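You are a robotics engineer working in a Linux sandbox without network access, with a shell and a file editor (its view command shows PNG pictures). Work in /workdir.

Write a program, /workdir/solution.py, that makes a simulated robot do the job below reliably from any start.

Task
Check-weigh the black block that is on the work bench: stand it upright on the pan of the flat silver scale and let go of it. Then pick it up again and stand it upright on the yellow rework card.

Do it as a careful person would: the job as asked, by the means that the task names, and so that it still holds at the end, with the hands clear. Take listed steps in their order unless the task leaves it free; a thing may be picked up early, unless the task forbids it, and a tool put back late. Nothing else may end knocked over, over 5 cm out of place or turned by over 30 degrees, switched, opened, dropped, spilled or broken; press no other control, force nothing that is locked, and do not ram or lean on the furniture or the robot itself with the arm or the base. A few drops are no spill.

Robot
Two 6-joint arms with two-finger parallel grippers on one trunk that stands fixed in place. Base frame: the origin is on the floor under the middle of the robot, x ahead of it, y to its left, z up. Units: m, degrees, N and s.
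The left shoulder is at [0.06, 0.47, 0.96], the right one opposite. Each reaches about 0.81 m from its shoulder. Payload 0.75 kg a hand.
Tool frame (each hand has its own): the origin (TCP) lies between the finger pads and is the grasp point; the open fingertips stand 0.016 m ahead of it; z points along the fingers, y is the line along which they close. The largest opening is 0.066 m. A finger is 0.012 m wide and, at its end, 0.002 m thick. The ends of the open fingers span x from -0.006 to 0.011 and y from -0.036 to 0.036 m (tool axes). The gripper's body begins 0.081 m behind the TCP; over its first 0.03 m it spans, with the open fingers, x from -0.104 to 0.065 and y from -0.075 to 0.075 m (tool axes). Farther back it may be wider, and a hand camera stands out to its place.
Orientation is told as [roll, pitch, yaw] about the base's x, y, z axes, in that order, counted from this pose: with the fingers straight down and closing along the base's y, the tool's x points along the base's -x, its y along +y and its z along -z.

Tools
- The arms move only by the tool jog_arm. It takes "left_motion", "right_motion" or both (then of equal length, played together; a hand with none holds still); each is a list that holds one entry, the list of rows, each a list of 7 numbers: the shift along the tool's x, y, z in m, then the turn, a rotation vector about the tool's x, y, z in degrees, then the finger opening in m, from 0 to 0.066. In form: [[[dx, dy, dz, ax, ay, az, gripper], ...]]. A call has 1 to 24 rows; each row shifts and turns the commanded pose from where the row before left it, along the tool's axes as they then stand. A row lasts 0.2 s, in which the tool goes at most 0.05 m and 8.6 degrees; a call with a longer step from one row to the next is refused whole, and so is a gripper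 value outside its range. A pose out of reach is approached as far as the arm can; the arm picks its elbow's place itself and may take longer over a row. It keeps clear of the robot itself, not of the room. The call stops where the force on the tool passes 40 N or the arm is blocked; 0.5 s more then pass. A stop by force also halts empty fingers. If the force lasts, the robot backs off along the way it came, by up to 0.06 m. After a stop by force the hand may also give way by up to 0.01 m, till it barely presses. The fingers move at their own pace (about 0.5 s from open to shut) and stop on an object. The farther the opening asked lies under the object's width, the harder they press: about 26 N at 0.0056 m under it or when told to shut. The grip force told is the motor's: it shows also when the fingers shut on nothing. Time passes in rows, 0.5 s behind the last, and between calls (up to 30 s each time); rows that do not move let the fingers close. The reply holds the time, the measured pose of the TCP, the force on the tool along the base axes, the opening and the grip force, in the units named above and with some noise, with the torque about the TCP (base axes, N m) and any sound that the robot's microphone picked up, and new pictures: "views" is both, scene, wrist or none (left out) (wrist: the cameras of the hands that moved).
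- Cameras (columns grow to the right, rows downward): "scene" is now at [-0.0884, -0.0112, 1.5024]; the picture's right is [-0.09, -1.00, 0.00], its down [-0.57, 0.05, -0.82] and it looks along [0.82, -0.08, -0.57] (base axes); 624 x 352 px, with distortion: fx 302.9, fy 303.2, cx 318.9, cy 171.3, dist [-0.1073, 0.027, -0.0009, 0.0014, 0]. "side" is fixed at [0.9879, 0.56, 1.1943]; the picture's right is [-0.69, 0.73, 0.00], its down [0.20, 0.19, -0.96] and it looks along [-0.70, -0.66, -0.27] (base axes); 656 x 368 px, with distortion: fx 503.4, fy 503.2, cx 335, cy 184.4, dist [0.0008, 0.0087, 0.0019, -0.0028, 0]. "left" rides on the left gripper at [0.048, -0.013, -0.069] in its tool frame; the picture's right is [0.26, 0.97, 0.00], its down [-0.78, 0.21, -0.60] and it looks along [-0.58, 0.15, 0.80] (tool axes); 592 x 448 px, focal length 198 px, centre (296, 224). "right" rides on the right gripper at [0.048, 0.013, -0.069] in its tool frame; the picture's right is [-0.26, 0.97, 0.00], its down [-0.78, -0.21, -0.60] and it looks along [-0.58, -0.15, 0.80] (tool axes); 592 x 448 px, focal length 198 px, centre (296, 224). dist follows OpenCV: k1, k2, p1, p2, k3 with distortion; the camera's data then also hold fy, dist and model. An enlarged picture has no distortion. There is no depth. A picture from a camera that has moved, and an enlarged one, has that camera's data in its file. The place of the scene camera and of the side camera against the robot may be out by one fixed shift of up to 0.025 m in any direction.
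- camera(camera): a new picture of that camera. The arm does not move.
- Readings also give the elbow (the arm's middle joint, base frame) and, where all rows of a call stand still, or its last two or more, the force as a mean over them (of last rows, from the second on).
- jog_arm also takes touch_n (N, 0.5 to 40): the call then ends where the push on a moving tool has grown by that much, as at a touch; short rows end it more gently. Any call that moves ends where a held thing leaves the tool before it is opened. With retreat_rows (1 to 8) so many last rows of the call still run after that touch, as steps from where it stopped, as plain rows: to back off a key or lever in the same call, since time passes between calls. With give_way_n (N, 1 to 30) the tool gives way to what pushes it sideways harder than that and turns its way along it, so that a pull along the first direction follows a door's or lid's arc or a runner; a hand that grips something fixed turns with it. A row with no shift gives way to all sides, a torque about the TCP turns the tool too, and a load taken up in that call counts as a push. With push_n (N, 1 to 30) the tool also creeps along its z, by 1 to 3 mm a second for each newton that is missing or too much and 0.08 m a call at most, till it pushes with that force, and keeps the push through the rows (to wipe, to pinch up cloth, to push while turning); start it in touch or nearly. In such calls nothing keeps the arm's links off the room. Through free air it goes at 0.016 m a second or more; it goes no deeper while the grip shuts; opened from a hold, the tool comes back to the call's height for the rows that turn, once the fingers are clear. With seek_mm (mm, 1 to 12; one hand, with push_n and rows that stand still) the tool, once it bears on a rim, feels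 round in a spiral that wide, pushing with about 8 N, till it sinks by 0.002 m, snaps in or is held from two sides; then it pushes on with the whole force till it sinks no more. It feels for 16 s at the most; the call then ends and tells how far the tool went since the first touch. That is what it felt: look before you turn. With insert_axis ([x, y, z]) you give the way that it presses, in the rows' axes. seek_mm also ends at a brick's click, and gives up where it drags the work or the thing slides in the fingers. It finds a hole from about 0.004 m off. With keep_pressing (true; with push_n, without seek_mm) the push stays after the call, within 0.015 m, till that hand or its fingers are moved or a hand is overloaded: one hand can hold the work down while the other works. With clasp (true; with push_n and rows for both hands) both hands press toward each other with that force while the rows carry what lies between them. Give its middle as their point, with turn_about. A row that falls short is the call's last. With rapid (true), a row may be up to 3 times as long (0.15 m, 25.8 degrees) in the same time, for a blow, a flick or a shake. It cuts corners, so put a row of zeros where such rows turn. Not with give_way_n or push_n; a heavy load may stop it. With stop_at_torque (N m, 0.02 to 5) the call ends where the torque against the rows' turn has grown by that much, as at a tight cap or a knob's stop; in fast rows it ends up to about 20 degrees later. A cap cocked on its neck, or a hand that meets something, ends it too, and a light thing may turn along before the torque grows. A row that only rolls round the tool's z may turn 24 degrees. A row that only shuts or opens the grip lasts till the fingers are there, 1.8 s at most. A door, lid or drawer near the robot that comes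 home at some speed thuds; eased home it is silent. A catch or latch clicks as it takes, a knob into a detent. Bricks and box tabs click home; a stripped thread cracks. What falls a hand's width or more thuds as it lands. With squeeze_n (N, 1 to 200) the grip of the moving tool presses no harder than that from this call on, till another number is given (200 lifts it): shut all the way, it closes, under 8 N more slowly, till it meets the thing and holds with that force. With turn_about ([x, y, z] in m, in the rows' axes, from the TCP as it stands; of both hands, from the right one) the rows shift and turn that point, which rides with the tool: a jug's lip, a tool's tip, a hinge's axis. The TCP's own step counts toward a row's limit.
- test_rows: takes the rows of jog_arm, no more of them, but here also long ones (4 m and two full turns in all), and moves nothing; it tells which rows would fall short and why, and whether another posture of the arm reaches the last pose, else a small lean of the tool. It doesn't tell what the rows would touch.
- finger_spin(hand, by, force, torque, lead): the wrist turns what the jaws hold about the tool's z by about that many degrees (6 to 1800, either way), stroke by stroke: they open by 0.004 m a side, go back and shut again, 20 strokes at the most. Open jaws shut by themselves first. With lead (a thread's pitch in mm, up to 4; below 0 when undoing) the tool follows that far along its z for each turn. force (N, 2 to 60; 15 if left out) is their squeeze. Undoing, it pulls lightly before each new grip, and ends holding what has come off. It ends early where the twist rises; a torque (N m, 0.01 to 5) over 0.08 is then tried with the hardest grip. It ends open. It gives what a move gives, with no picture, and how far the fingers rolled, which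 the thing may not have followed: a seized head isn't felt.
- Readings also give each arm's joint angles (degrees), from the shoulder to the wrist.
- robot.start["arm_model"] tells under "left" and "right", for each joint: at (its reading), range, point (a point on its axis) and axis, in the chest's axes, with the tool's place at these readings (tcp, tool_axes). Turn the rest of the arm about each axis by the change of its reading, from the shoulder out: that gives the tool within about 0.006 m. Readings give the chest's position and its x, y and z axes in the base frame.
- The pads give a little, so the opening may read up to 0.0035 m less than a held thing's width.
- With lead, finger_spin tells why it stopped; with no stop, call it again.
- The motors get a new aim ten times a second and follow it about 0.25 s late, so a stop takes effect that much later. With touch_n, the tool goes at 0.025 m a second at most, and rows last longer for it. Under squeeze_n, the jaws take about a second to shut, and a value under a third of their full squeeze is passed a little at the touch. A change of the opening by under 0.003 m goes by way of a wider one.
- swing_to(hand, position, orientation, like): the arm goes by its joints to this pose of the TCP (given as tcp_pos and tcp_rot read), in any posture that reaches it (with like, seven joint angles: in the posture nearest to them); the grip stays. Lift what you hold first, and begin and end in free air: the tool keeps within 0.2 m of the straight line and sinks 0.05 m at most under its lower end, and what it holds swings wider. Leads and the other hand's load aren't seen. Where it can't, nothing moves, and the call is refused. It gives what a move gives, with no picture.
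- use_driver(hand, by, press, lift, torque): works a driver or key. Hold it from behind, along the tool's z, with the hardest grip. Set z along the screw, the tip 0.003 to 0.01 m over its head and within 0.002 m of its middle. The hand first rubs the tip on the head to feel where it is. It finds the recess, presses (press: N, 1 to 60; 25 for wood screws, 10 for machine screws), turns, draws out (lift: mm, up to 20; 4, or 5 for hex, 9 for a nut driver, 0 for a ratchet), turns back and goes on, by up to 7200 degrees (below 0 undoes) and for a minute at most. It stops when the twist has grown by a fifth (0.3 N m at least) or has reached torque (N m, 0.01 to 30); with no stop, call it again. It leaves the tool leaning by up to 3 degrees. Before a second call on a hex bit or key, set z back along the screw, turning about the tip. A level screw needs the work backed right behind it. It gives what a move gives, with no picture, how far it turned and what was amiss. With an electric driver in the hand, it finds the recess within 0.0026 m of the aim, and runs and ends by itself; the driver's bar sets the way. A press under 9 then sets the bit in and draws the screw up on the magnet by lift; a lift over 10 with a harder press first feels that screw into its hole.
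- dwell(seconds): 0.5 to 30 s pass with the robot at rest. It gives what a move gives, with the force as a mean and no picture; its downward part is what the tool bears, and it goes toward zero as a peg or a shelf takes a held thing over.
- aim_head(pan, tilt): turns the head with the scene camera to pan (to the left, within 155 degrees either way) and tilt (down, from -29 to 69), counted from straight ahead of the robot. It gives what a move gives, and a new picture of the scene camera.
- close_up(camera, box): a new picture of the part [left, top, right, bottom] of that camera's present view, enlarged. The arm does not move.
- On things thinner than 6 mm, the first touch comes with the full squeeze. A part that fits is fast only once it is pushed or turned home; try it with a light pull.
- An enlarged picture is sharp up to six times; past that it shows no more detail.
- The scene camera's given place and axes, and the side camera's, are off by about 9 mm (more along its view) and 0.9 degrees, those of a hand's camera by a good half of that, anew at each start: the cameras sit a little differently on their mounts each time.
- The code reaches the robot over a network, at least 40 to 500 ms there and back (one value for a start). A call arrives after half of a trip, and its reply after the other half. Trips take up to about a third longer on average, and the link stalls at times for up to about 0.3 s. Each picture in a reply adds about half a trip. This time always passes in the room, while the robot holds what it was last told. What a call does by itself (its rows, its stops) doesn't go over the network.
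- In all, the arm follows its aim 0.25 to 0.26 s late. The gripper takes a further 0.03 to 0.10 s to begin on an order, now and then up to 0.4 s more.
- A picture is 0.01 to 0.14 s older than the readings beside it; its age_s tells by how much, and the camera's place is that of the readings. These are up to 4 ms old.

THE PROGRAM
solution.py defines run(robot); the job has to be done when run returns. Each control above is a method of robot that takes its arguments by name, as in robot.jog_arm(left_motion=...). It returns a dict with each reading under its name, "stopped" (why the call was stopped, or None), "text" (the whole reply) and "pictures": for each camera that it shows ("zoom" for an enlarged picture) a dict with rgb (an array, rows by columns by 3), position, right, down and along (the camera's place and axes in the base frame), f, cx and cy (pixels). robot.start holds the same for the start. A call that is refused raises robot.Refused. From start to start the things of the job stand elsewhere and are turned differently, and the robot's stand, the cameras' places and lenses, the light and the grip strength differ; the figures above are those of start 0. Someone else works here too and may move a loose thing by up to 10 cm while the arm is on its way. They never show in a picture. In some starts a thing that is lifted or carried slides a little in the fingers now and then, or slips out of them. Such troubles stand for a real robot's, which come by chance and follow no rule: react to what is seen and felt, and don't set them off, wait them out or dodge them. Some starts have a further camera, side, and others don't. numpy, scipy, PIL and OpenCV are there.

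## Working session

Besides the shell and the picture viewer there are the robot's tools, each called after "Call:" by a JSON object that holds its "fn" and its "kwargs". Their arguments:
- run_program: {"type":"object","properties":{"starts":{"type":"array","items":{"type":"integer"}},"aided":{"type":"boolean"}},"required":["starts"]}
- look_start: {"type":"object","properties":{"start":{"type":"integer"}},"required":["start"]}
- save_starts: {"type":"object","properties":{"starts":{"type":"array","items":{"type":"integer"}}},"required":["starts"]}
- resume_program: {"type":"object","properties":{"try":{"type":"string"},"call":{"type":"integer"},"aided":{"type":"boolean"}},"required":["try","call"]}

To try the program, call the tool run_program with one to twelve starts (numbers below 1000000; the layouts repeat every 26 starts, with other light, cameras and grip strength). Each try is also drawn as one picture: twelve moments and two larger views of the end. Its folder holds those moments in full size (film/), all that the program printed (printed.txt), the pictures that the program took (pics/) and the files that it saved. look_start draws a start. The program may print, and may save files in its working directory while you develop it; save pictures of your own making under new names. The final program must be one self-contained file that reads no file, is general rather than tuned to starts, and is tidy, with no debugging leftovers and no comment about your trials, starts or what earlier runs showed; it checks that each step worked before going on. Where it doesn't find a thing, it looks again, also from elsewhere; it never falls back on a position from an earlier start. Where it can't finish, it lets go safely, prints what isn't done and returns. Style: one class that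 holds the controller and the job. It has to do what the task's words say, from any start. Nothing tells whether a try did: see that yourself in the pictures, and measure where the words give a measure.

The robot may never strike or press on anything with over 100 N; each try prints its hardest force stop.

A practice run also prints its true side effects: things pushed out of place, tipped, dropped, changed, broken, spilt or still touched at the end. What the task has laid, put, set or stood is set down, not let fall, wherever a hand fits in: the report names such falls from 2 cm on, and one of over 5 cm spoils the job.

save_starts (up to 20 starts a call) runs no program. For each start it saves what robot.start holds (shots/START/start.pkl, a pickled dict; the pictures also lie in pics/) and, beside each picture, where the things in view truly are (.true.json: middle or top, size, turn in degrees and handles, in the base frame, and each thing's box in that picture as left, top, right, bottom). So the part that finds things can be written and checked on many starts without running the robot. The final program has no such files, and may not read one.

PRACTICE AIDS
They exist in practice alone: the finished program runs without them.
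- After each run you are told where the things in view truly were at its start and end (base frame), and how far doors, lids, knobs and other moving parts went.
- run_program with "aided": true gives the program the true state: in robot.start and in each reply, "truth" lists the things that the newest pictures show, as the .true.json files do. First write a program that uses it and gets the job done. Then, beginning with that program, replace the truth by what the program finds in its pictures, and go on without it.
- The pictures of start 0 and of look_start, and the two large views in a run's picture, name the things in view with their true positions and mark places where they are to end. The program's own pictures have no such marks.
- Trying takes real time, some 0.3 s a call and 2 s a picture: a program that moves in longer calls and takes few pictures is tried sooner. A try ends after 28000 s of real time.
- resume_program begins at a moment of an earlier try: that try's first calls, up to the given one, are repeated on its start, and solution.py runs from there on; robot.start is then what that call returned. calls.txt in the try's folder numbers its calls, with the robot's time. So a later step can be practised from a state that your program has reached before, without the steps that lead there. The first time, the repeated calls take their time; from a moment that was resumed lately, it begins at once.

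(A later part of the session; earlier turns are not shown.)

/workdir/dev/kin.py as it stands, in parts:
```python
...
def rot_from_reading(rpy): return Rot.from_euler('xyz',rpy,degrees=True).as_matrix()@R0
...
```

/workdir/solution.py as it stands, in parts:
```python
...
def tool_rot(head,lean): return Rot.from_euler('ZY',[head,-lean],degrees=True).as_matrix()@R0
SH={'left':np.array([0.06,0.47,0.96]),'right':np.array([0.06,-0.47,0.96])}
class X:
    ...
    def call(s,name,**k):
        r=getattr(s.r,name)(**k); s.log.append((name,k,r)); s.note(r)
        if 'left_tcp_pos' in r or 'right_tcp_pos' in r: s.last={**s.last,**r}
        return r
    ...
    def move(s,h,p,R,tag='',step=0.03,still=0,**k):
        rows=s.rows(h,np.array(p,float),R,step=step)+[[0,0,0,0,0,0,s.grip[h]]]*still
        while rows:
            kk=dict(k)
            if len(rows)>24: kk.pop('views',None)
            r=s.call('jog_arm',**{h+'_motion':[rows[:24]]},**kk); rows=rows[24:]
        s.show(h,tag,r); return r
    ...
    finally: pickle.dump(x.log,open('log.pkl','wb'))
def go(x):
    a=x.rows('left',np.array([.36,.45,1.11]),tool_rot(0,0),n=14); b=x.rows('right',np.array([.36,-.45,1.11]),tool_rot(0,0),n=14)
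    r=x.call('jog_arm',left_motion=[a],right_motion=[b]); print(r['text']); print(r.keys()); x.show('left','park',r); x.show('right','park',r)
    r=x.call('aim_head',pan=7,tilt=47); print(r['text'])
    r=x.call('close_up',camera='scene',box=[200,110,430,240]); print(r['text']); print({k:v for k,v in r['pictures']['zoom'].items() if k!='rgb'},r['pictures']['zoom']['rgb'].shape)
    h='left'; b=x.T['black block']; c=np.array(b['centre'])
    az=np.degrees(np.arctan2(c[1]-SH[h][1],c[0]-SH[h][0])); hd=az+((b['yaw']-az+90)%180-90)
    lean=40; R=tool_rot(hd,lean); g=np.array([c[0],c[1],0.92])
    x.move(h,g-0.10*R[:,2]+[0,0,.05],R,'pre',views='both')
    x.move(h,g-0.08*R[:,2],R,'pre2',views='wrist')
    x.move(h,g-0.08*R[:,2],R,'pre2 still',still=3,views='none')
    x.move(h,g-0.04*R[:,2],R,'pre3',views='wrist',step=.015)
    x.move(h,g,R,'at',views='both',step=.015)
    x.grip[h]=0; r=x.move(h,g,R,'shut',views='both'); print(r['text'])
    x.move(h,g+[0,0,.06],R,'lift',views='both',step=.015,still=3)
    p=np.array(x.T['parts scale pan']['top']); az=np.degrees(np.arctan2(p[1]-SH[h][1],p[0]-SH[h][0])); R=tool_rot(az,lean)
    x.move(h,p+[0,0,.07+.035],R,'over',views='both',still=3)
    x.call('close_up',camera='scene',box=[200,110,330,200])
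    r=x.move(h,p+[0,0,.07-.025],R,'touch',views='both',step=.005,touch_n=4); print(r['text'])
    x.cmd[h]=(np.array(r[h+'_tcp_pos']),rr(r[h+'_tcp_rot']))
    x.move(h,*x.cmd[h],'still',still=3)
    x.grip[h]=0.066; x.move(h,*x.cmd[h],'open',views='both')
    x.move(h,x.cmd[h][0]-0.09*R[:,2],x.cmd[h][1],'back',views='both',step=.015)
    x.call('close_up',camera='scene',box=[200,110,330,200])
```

View /workdir/dev/s.png

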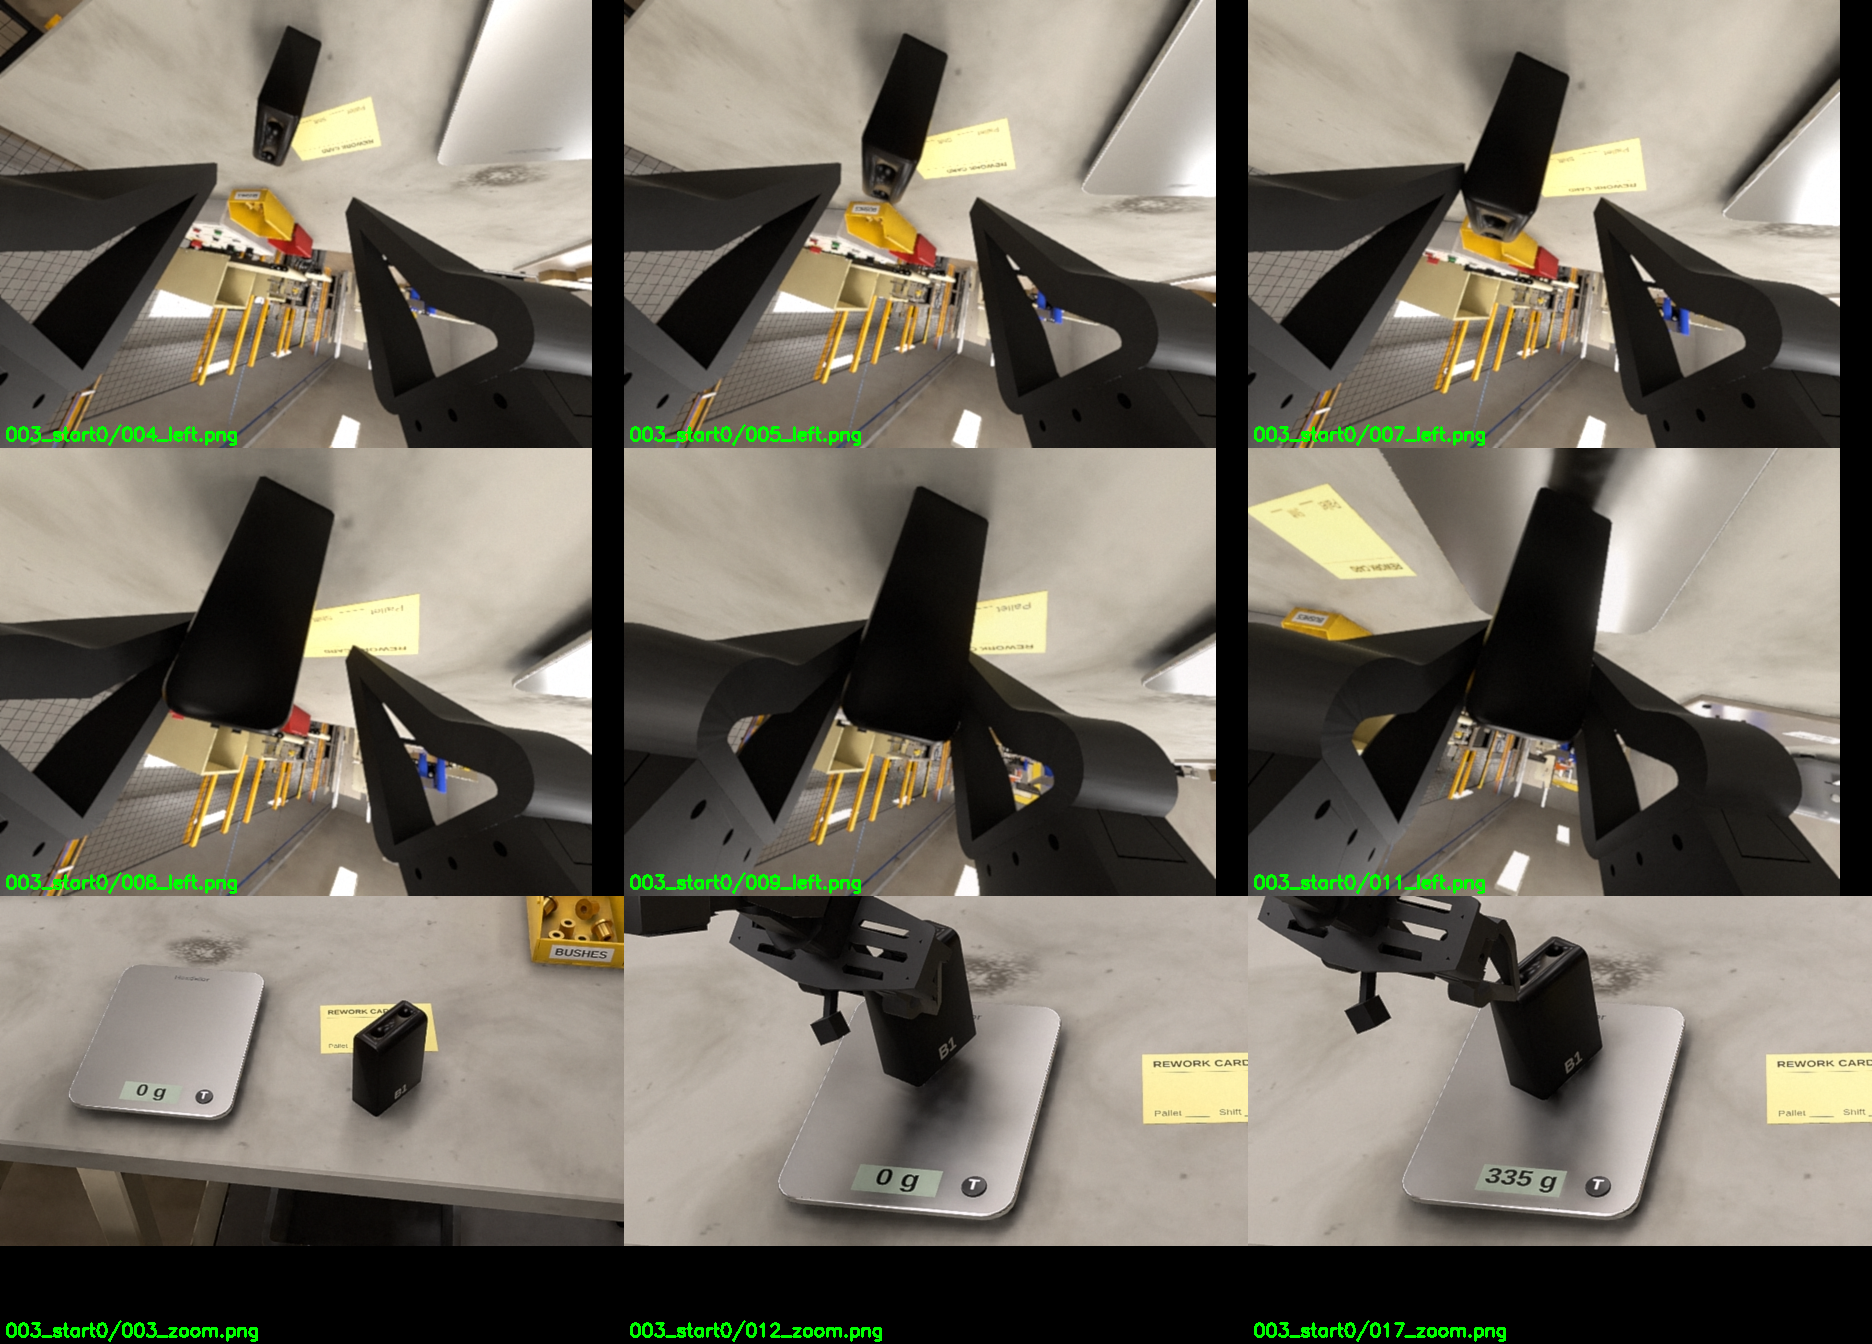

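```bash
cd /workdir && cat > dev/tips.py <<'E'
import pickle,cv2,numpy as np
from kin import *
rows=[]
for h in ('left','right'):
  for s0 in (0,3,6):
    ims=[]
    for s in range(s0,s0+3):
        d=pickle.load(open(f'../shots/{s}/start.pkl','rb')); p=d['pictures'][h]
        R=rot_from_reading(d[h+'_tcp_rot']); t=np.array(d[h+'_tcp_pos'])
        if s<2: print(h,R.T@(p['position']-t),R.T@p['right'],R.T@p['down'],R.T@p['along'])
        im=cv2.resize(p['rgb'][135:245,185:395,::-1],None,fx=3,fy=3,interpolation=cv2.INTER_CUBIC)
        for y in (-.033,.033):
          for x in (-.006,.006,.011):
            P=t+R@[x,y,.016]-p['position']; u=p['f']*(P@p['right'])/(P@p['along'])+p['cx']; v=p['f']*(P@p['down'])/(P@p['along'])+p['cy']
            cv2.circle(im,(int((u-185)*3),int((v-135)*3)),2,(0,255,0),-1)
        ims.append(im)
    rows.append(np.hstack(ims))
cv2.imwrite('s.png',np.vstack(rows))
E
cd dev && python3 tips.py
```

```text
left [ 0.04828264 -0.01259768 -0.06907717] [2.56962854e-01 9.66433942e-01 3.27359594e-04] [-0.77604599  0.20650847 -0.59595293] [-0.5760109   0.15279787  0.80306223]
left [ 0.04806167 -0.01229782 -0.06905924] [2.55846759e-01 9.66735277e-01 1.75747544e-04] [-0.77557655  0.20541581 -0.59679925] [-0.57700186  0.15260406  0.80235207]
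right [ 0.0476109   0.01277116 -0.06946733] [-2.55007548e-01  9.66891688e-01  1.83382433e-04] [-0.77614157 -0.20459308 -0.59638674] [-0.57666027 -0.15232139  0.80263522]
right [ 0.04760645  0.0127737  -0.06942477] [-2.55598480e-01  9.66853487e-01  4.52195206e-05] [-0.77529806 -0.20496682 -0.59737488] [-0.57750576 -0.15271069  0.80193397]
```

View /workdir/dev/s.png

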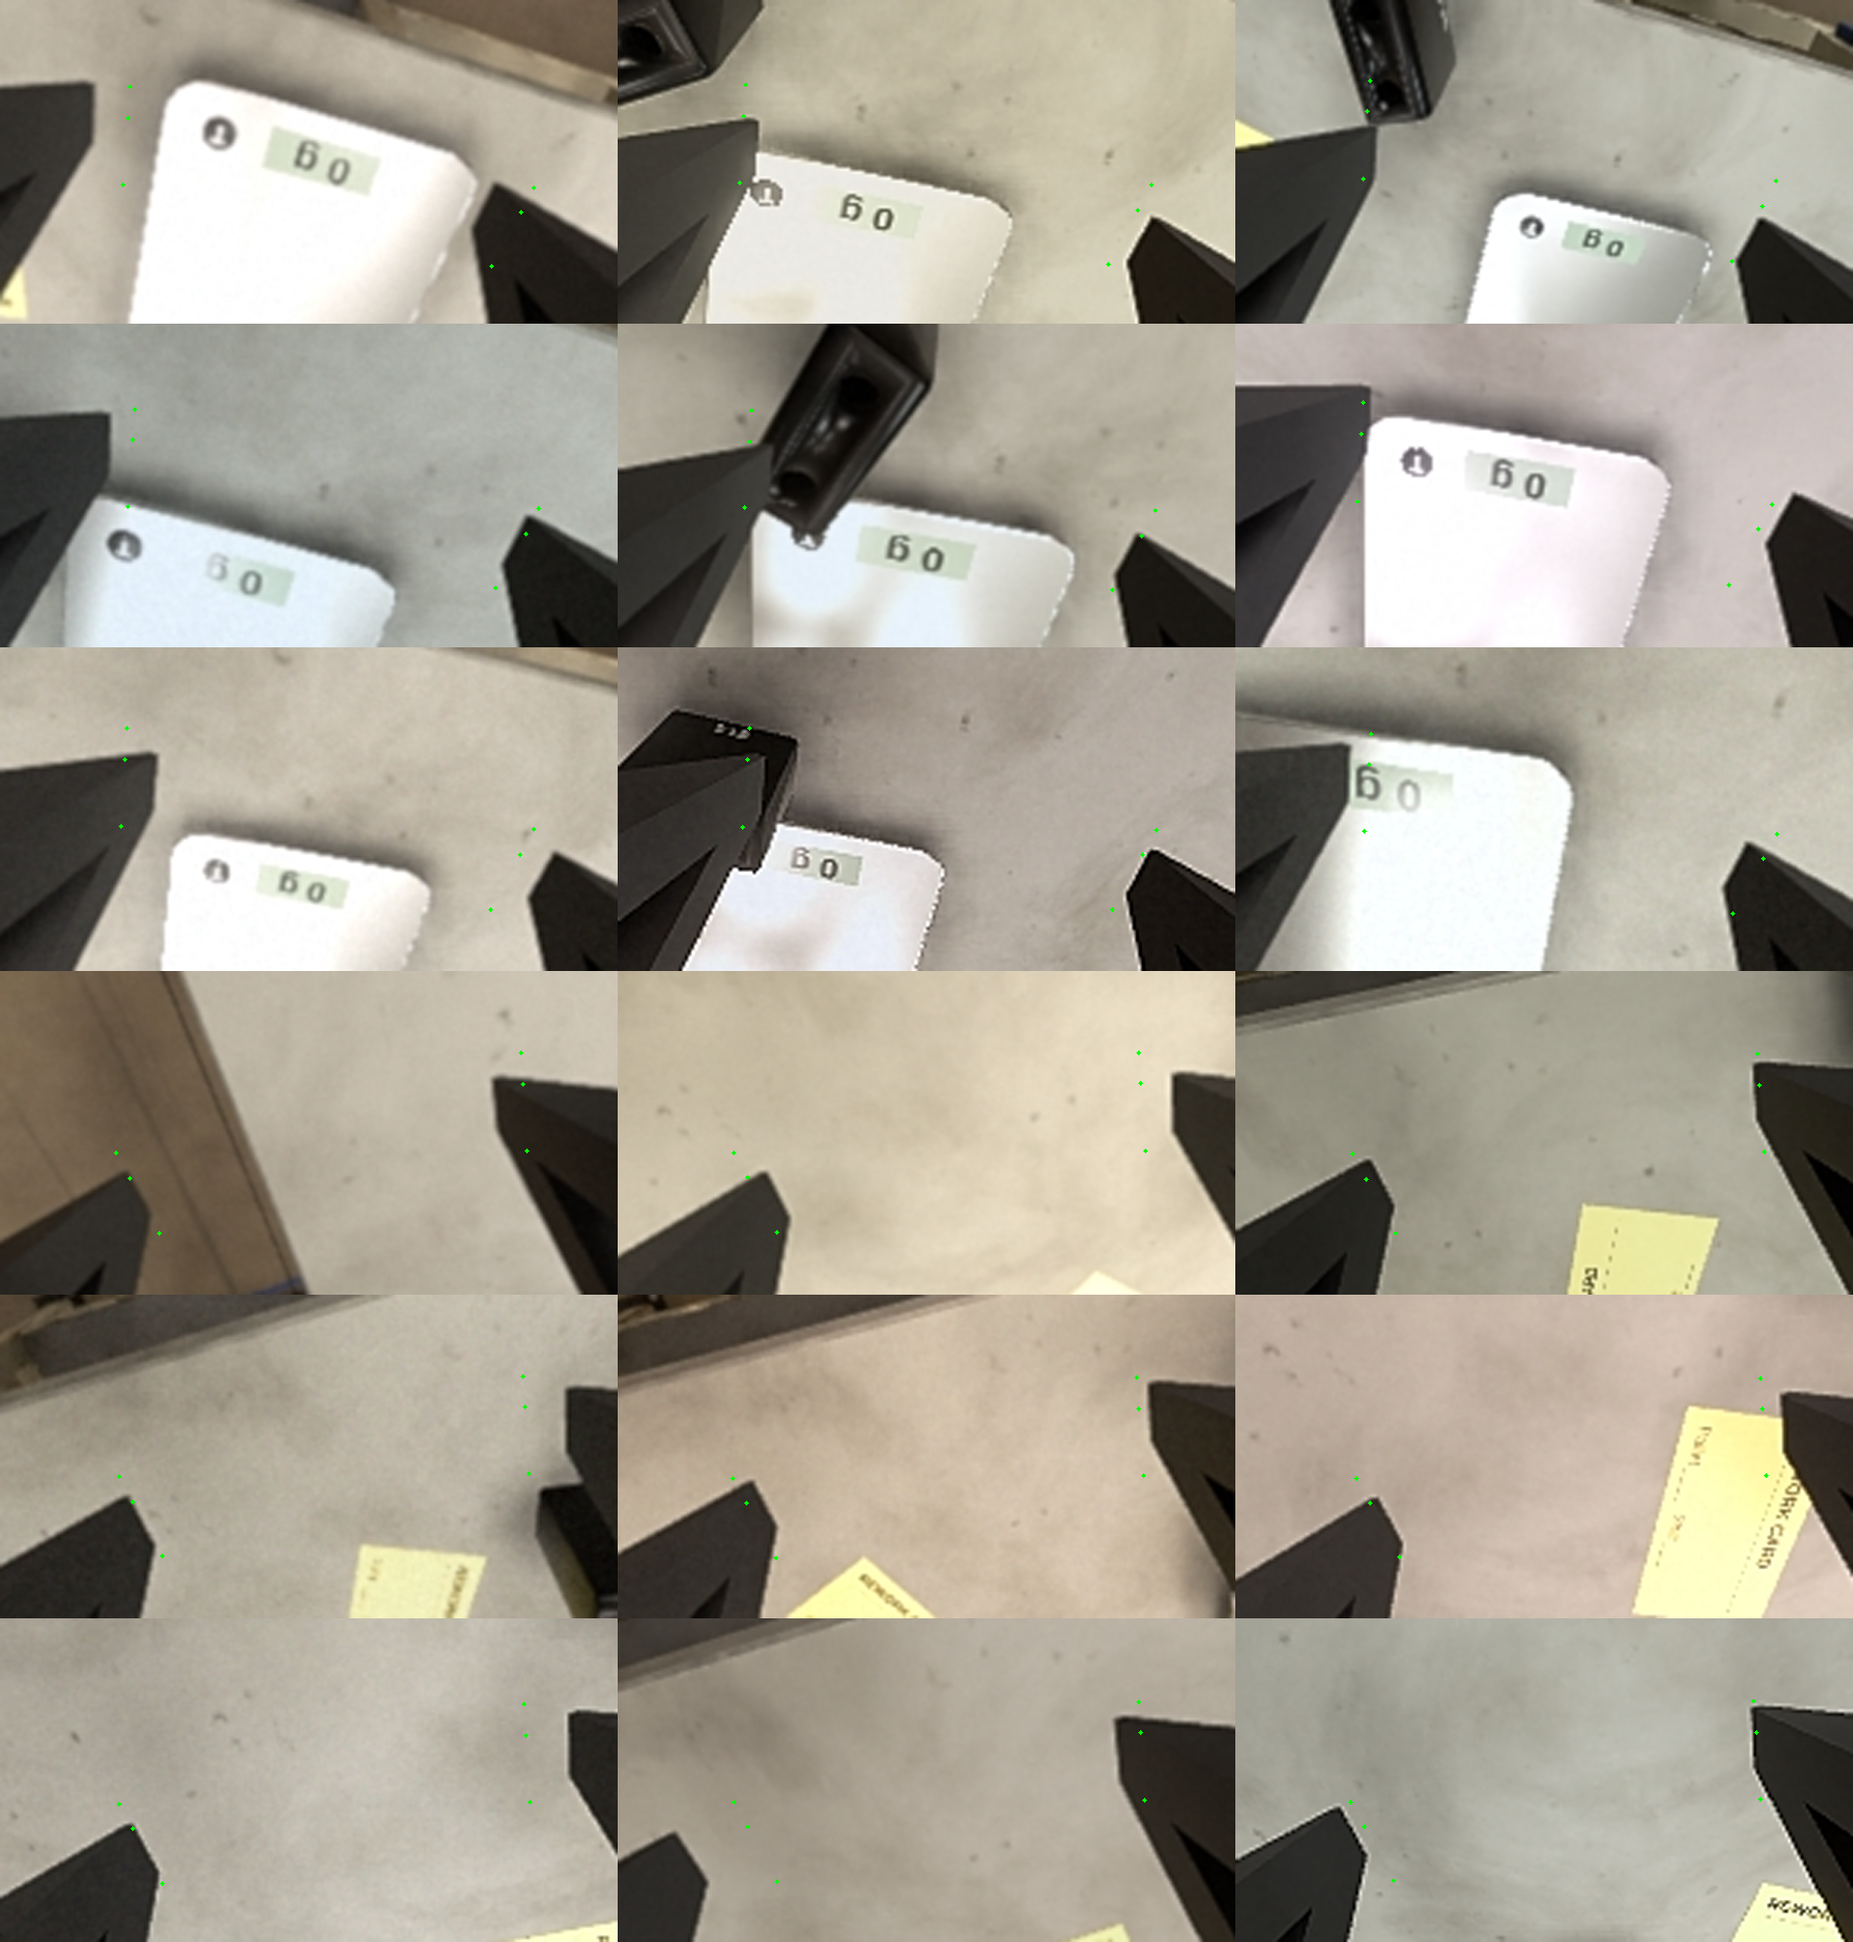

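```bash
cd /workdir && python3 - <<'E'
s=open('solution.py').read()
head=s[:s.index('def go(x):')]
open('dev/xhead.py','w').write(head)
open('solution.py','w').write(head+'''
import cv2
def pix(p,P):
    P=np.atleast_2d(P)-p['position']; c=np.column_stack([P@p['right'],P@p['down'],P@p['along']])
    K=np.array([[p['f'],0,p['cx']],[0,p.get('fy',p['f']),p['cy']],[0,0,1]])
    return cv2.projectPoints(c,np.zeros(3),np.zeros(3),K,np.array(p.get('dist',np.zeros(5)),float))[0][:,0]
def zoom(x,p,P):
    u=pix(p,P); lo=np.maximum(u.min(0),0); hi=np.minimum(u.max(0),[624,352])
    return x.call('close_up',camera='scene',box=[int(lo[0]),int(lo[1]),int(hi[0]),int(hi[1])])
def go(x):
    a=x.rows('left',np.array([.36,.45,1.11]),tool_rot(0,0),n=14); b=x.rows('right',np.array([.36,-.45,1.11]),tool_rot(0,0),n=14)
    r=x.call('jog_arm',left_motion=[a],right_motion=[b],views='wrist')
    p=x.call('aim_head',pan=8,tilt=47)['pictures']['scene']
    zoom(x,p,[[X,Y,Z] for X in (.2,.75) for Y in (-.33,.5) for Z in (.85,.9)])
    b=x.T['black block']; c=np.array(b['centre'])
    rng=np.random.default_rng(int(p['f']*10))
    opts=[]
    for h in SH:
        az=np.degrees(np.arctan2(c[1]-SH[h][1],c[0]-SH[h][0])); hd=az+((b['yaw']-az+90)%180-90)
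        for lean in range(10,60,5):
            R=tool_rot(hd,lean); d=np.linalg.norm(np.array([c[0],c[1],1.02])-.2*R[:,2]-SH[h])
            if d<.58: opts.append((h,hd,lean))
    h,hd,lean=opts[rng.integers(len(opts))]; R=tool_rot(hd,lean); print(h,hd,lean)
    x.move(h,[c[0],c[1],1.04]-.03*np.array([np.cos(np.radians(hd)),np.sin(np.radians(hd)),0]),R,'pre',views='wrist')
    x.move(h,[c[0],c[1],0.99],R,'pre2',views='wrist',step=.015)
''')
E
```

```text
(no output)
```

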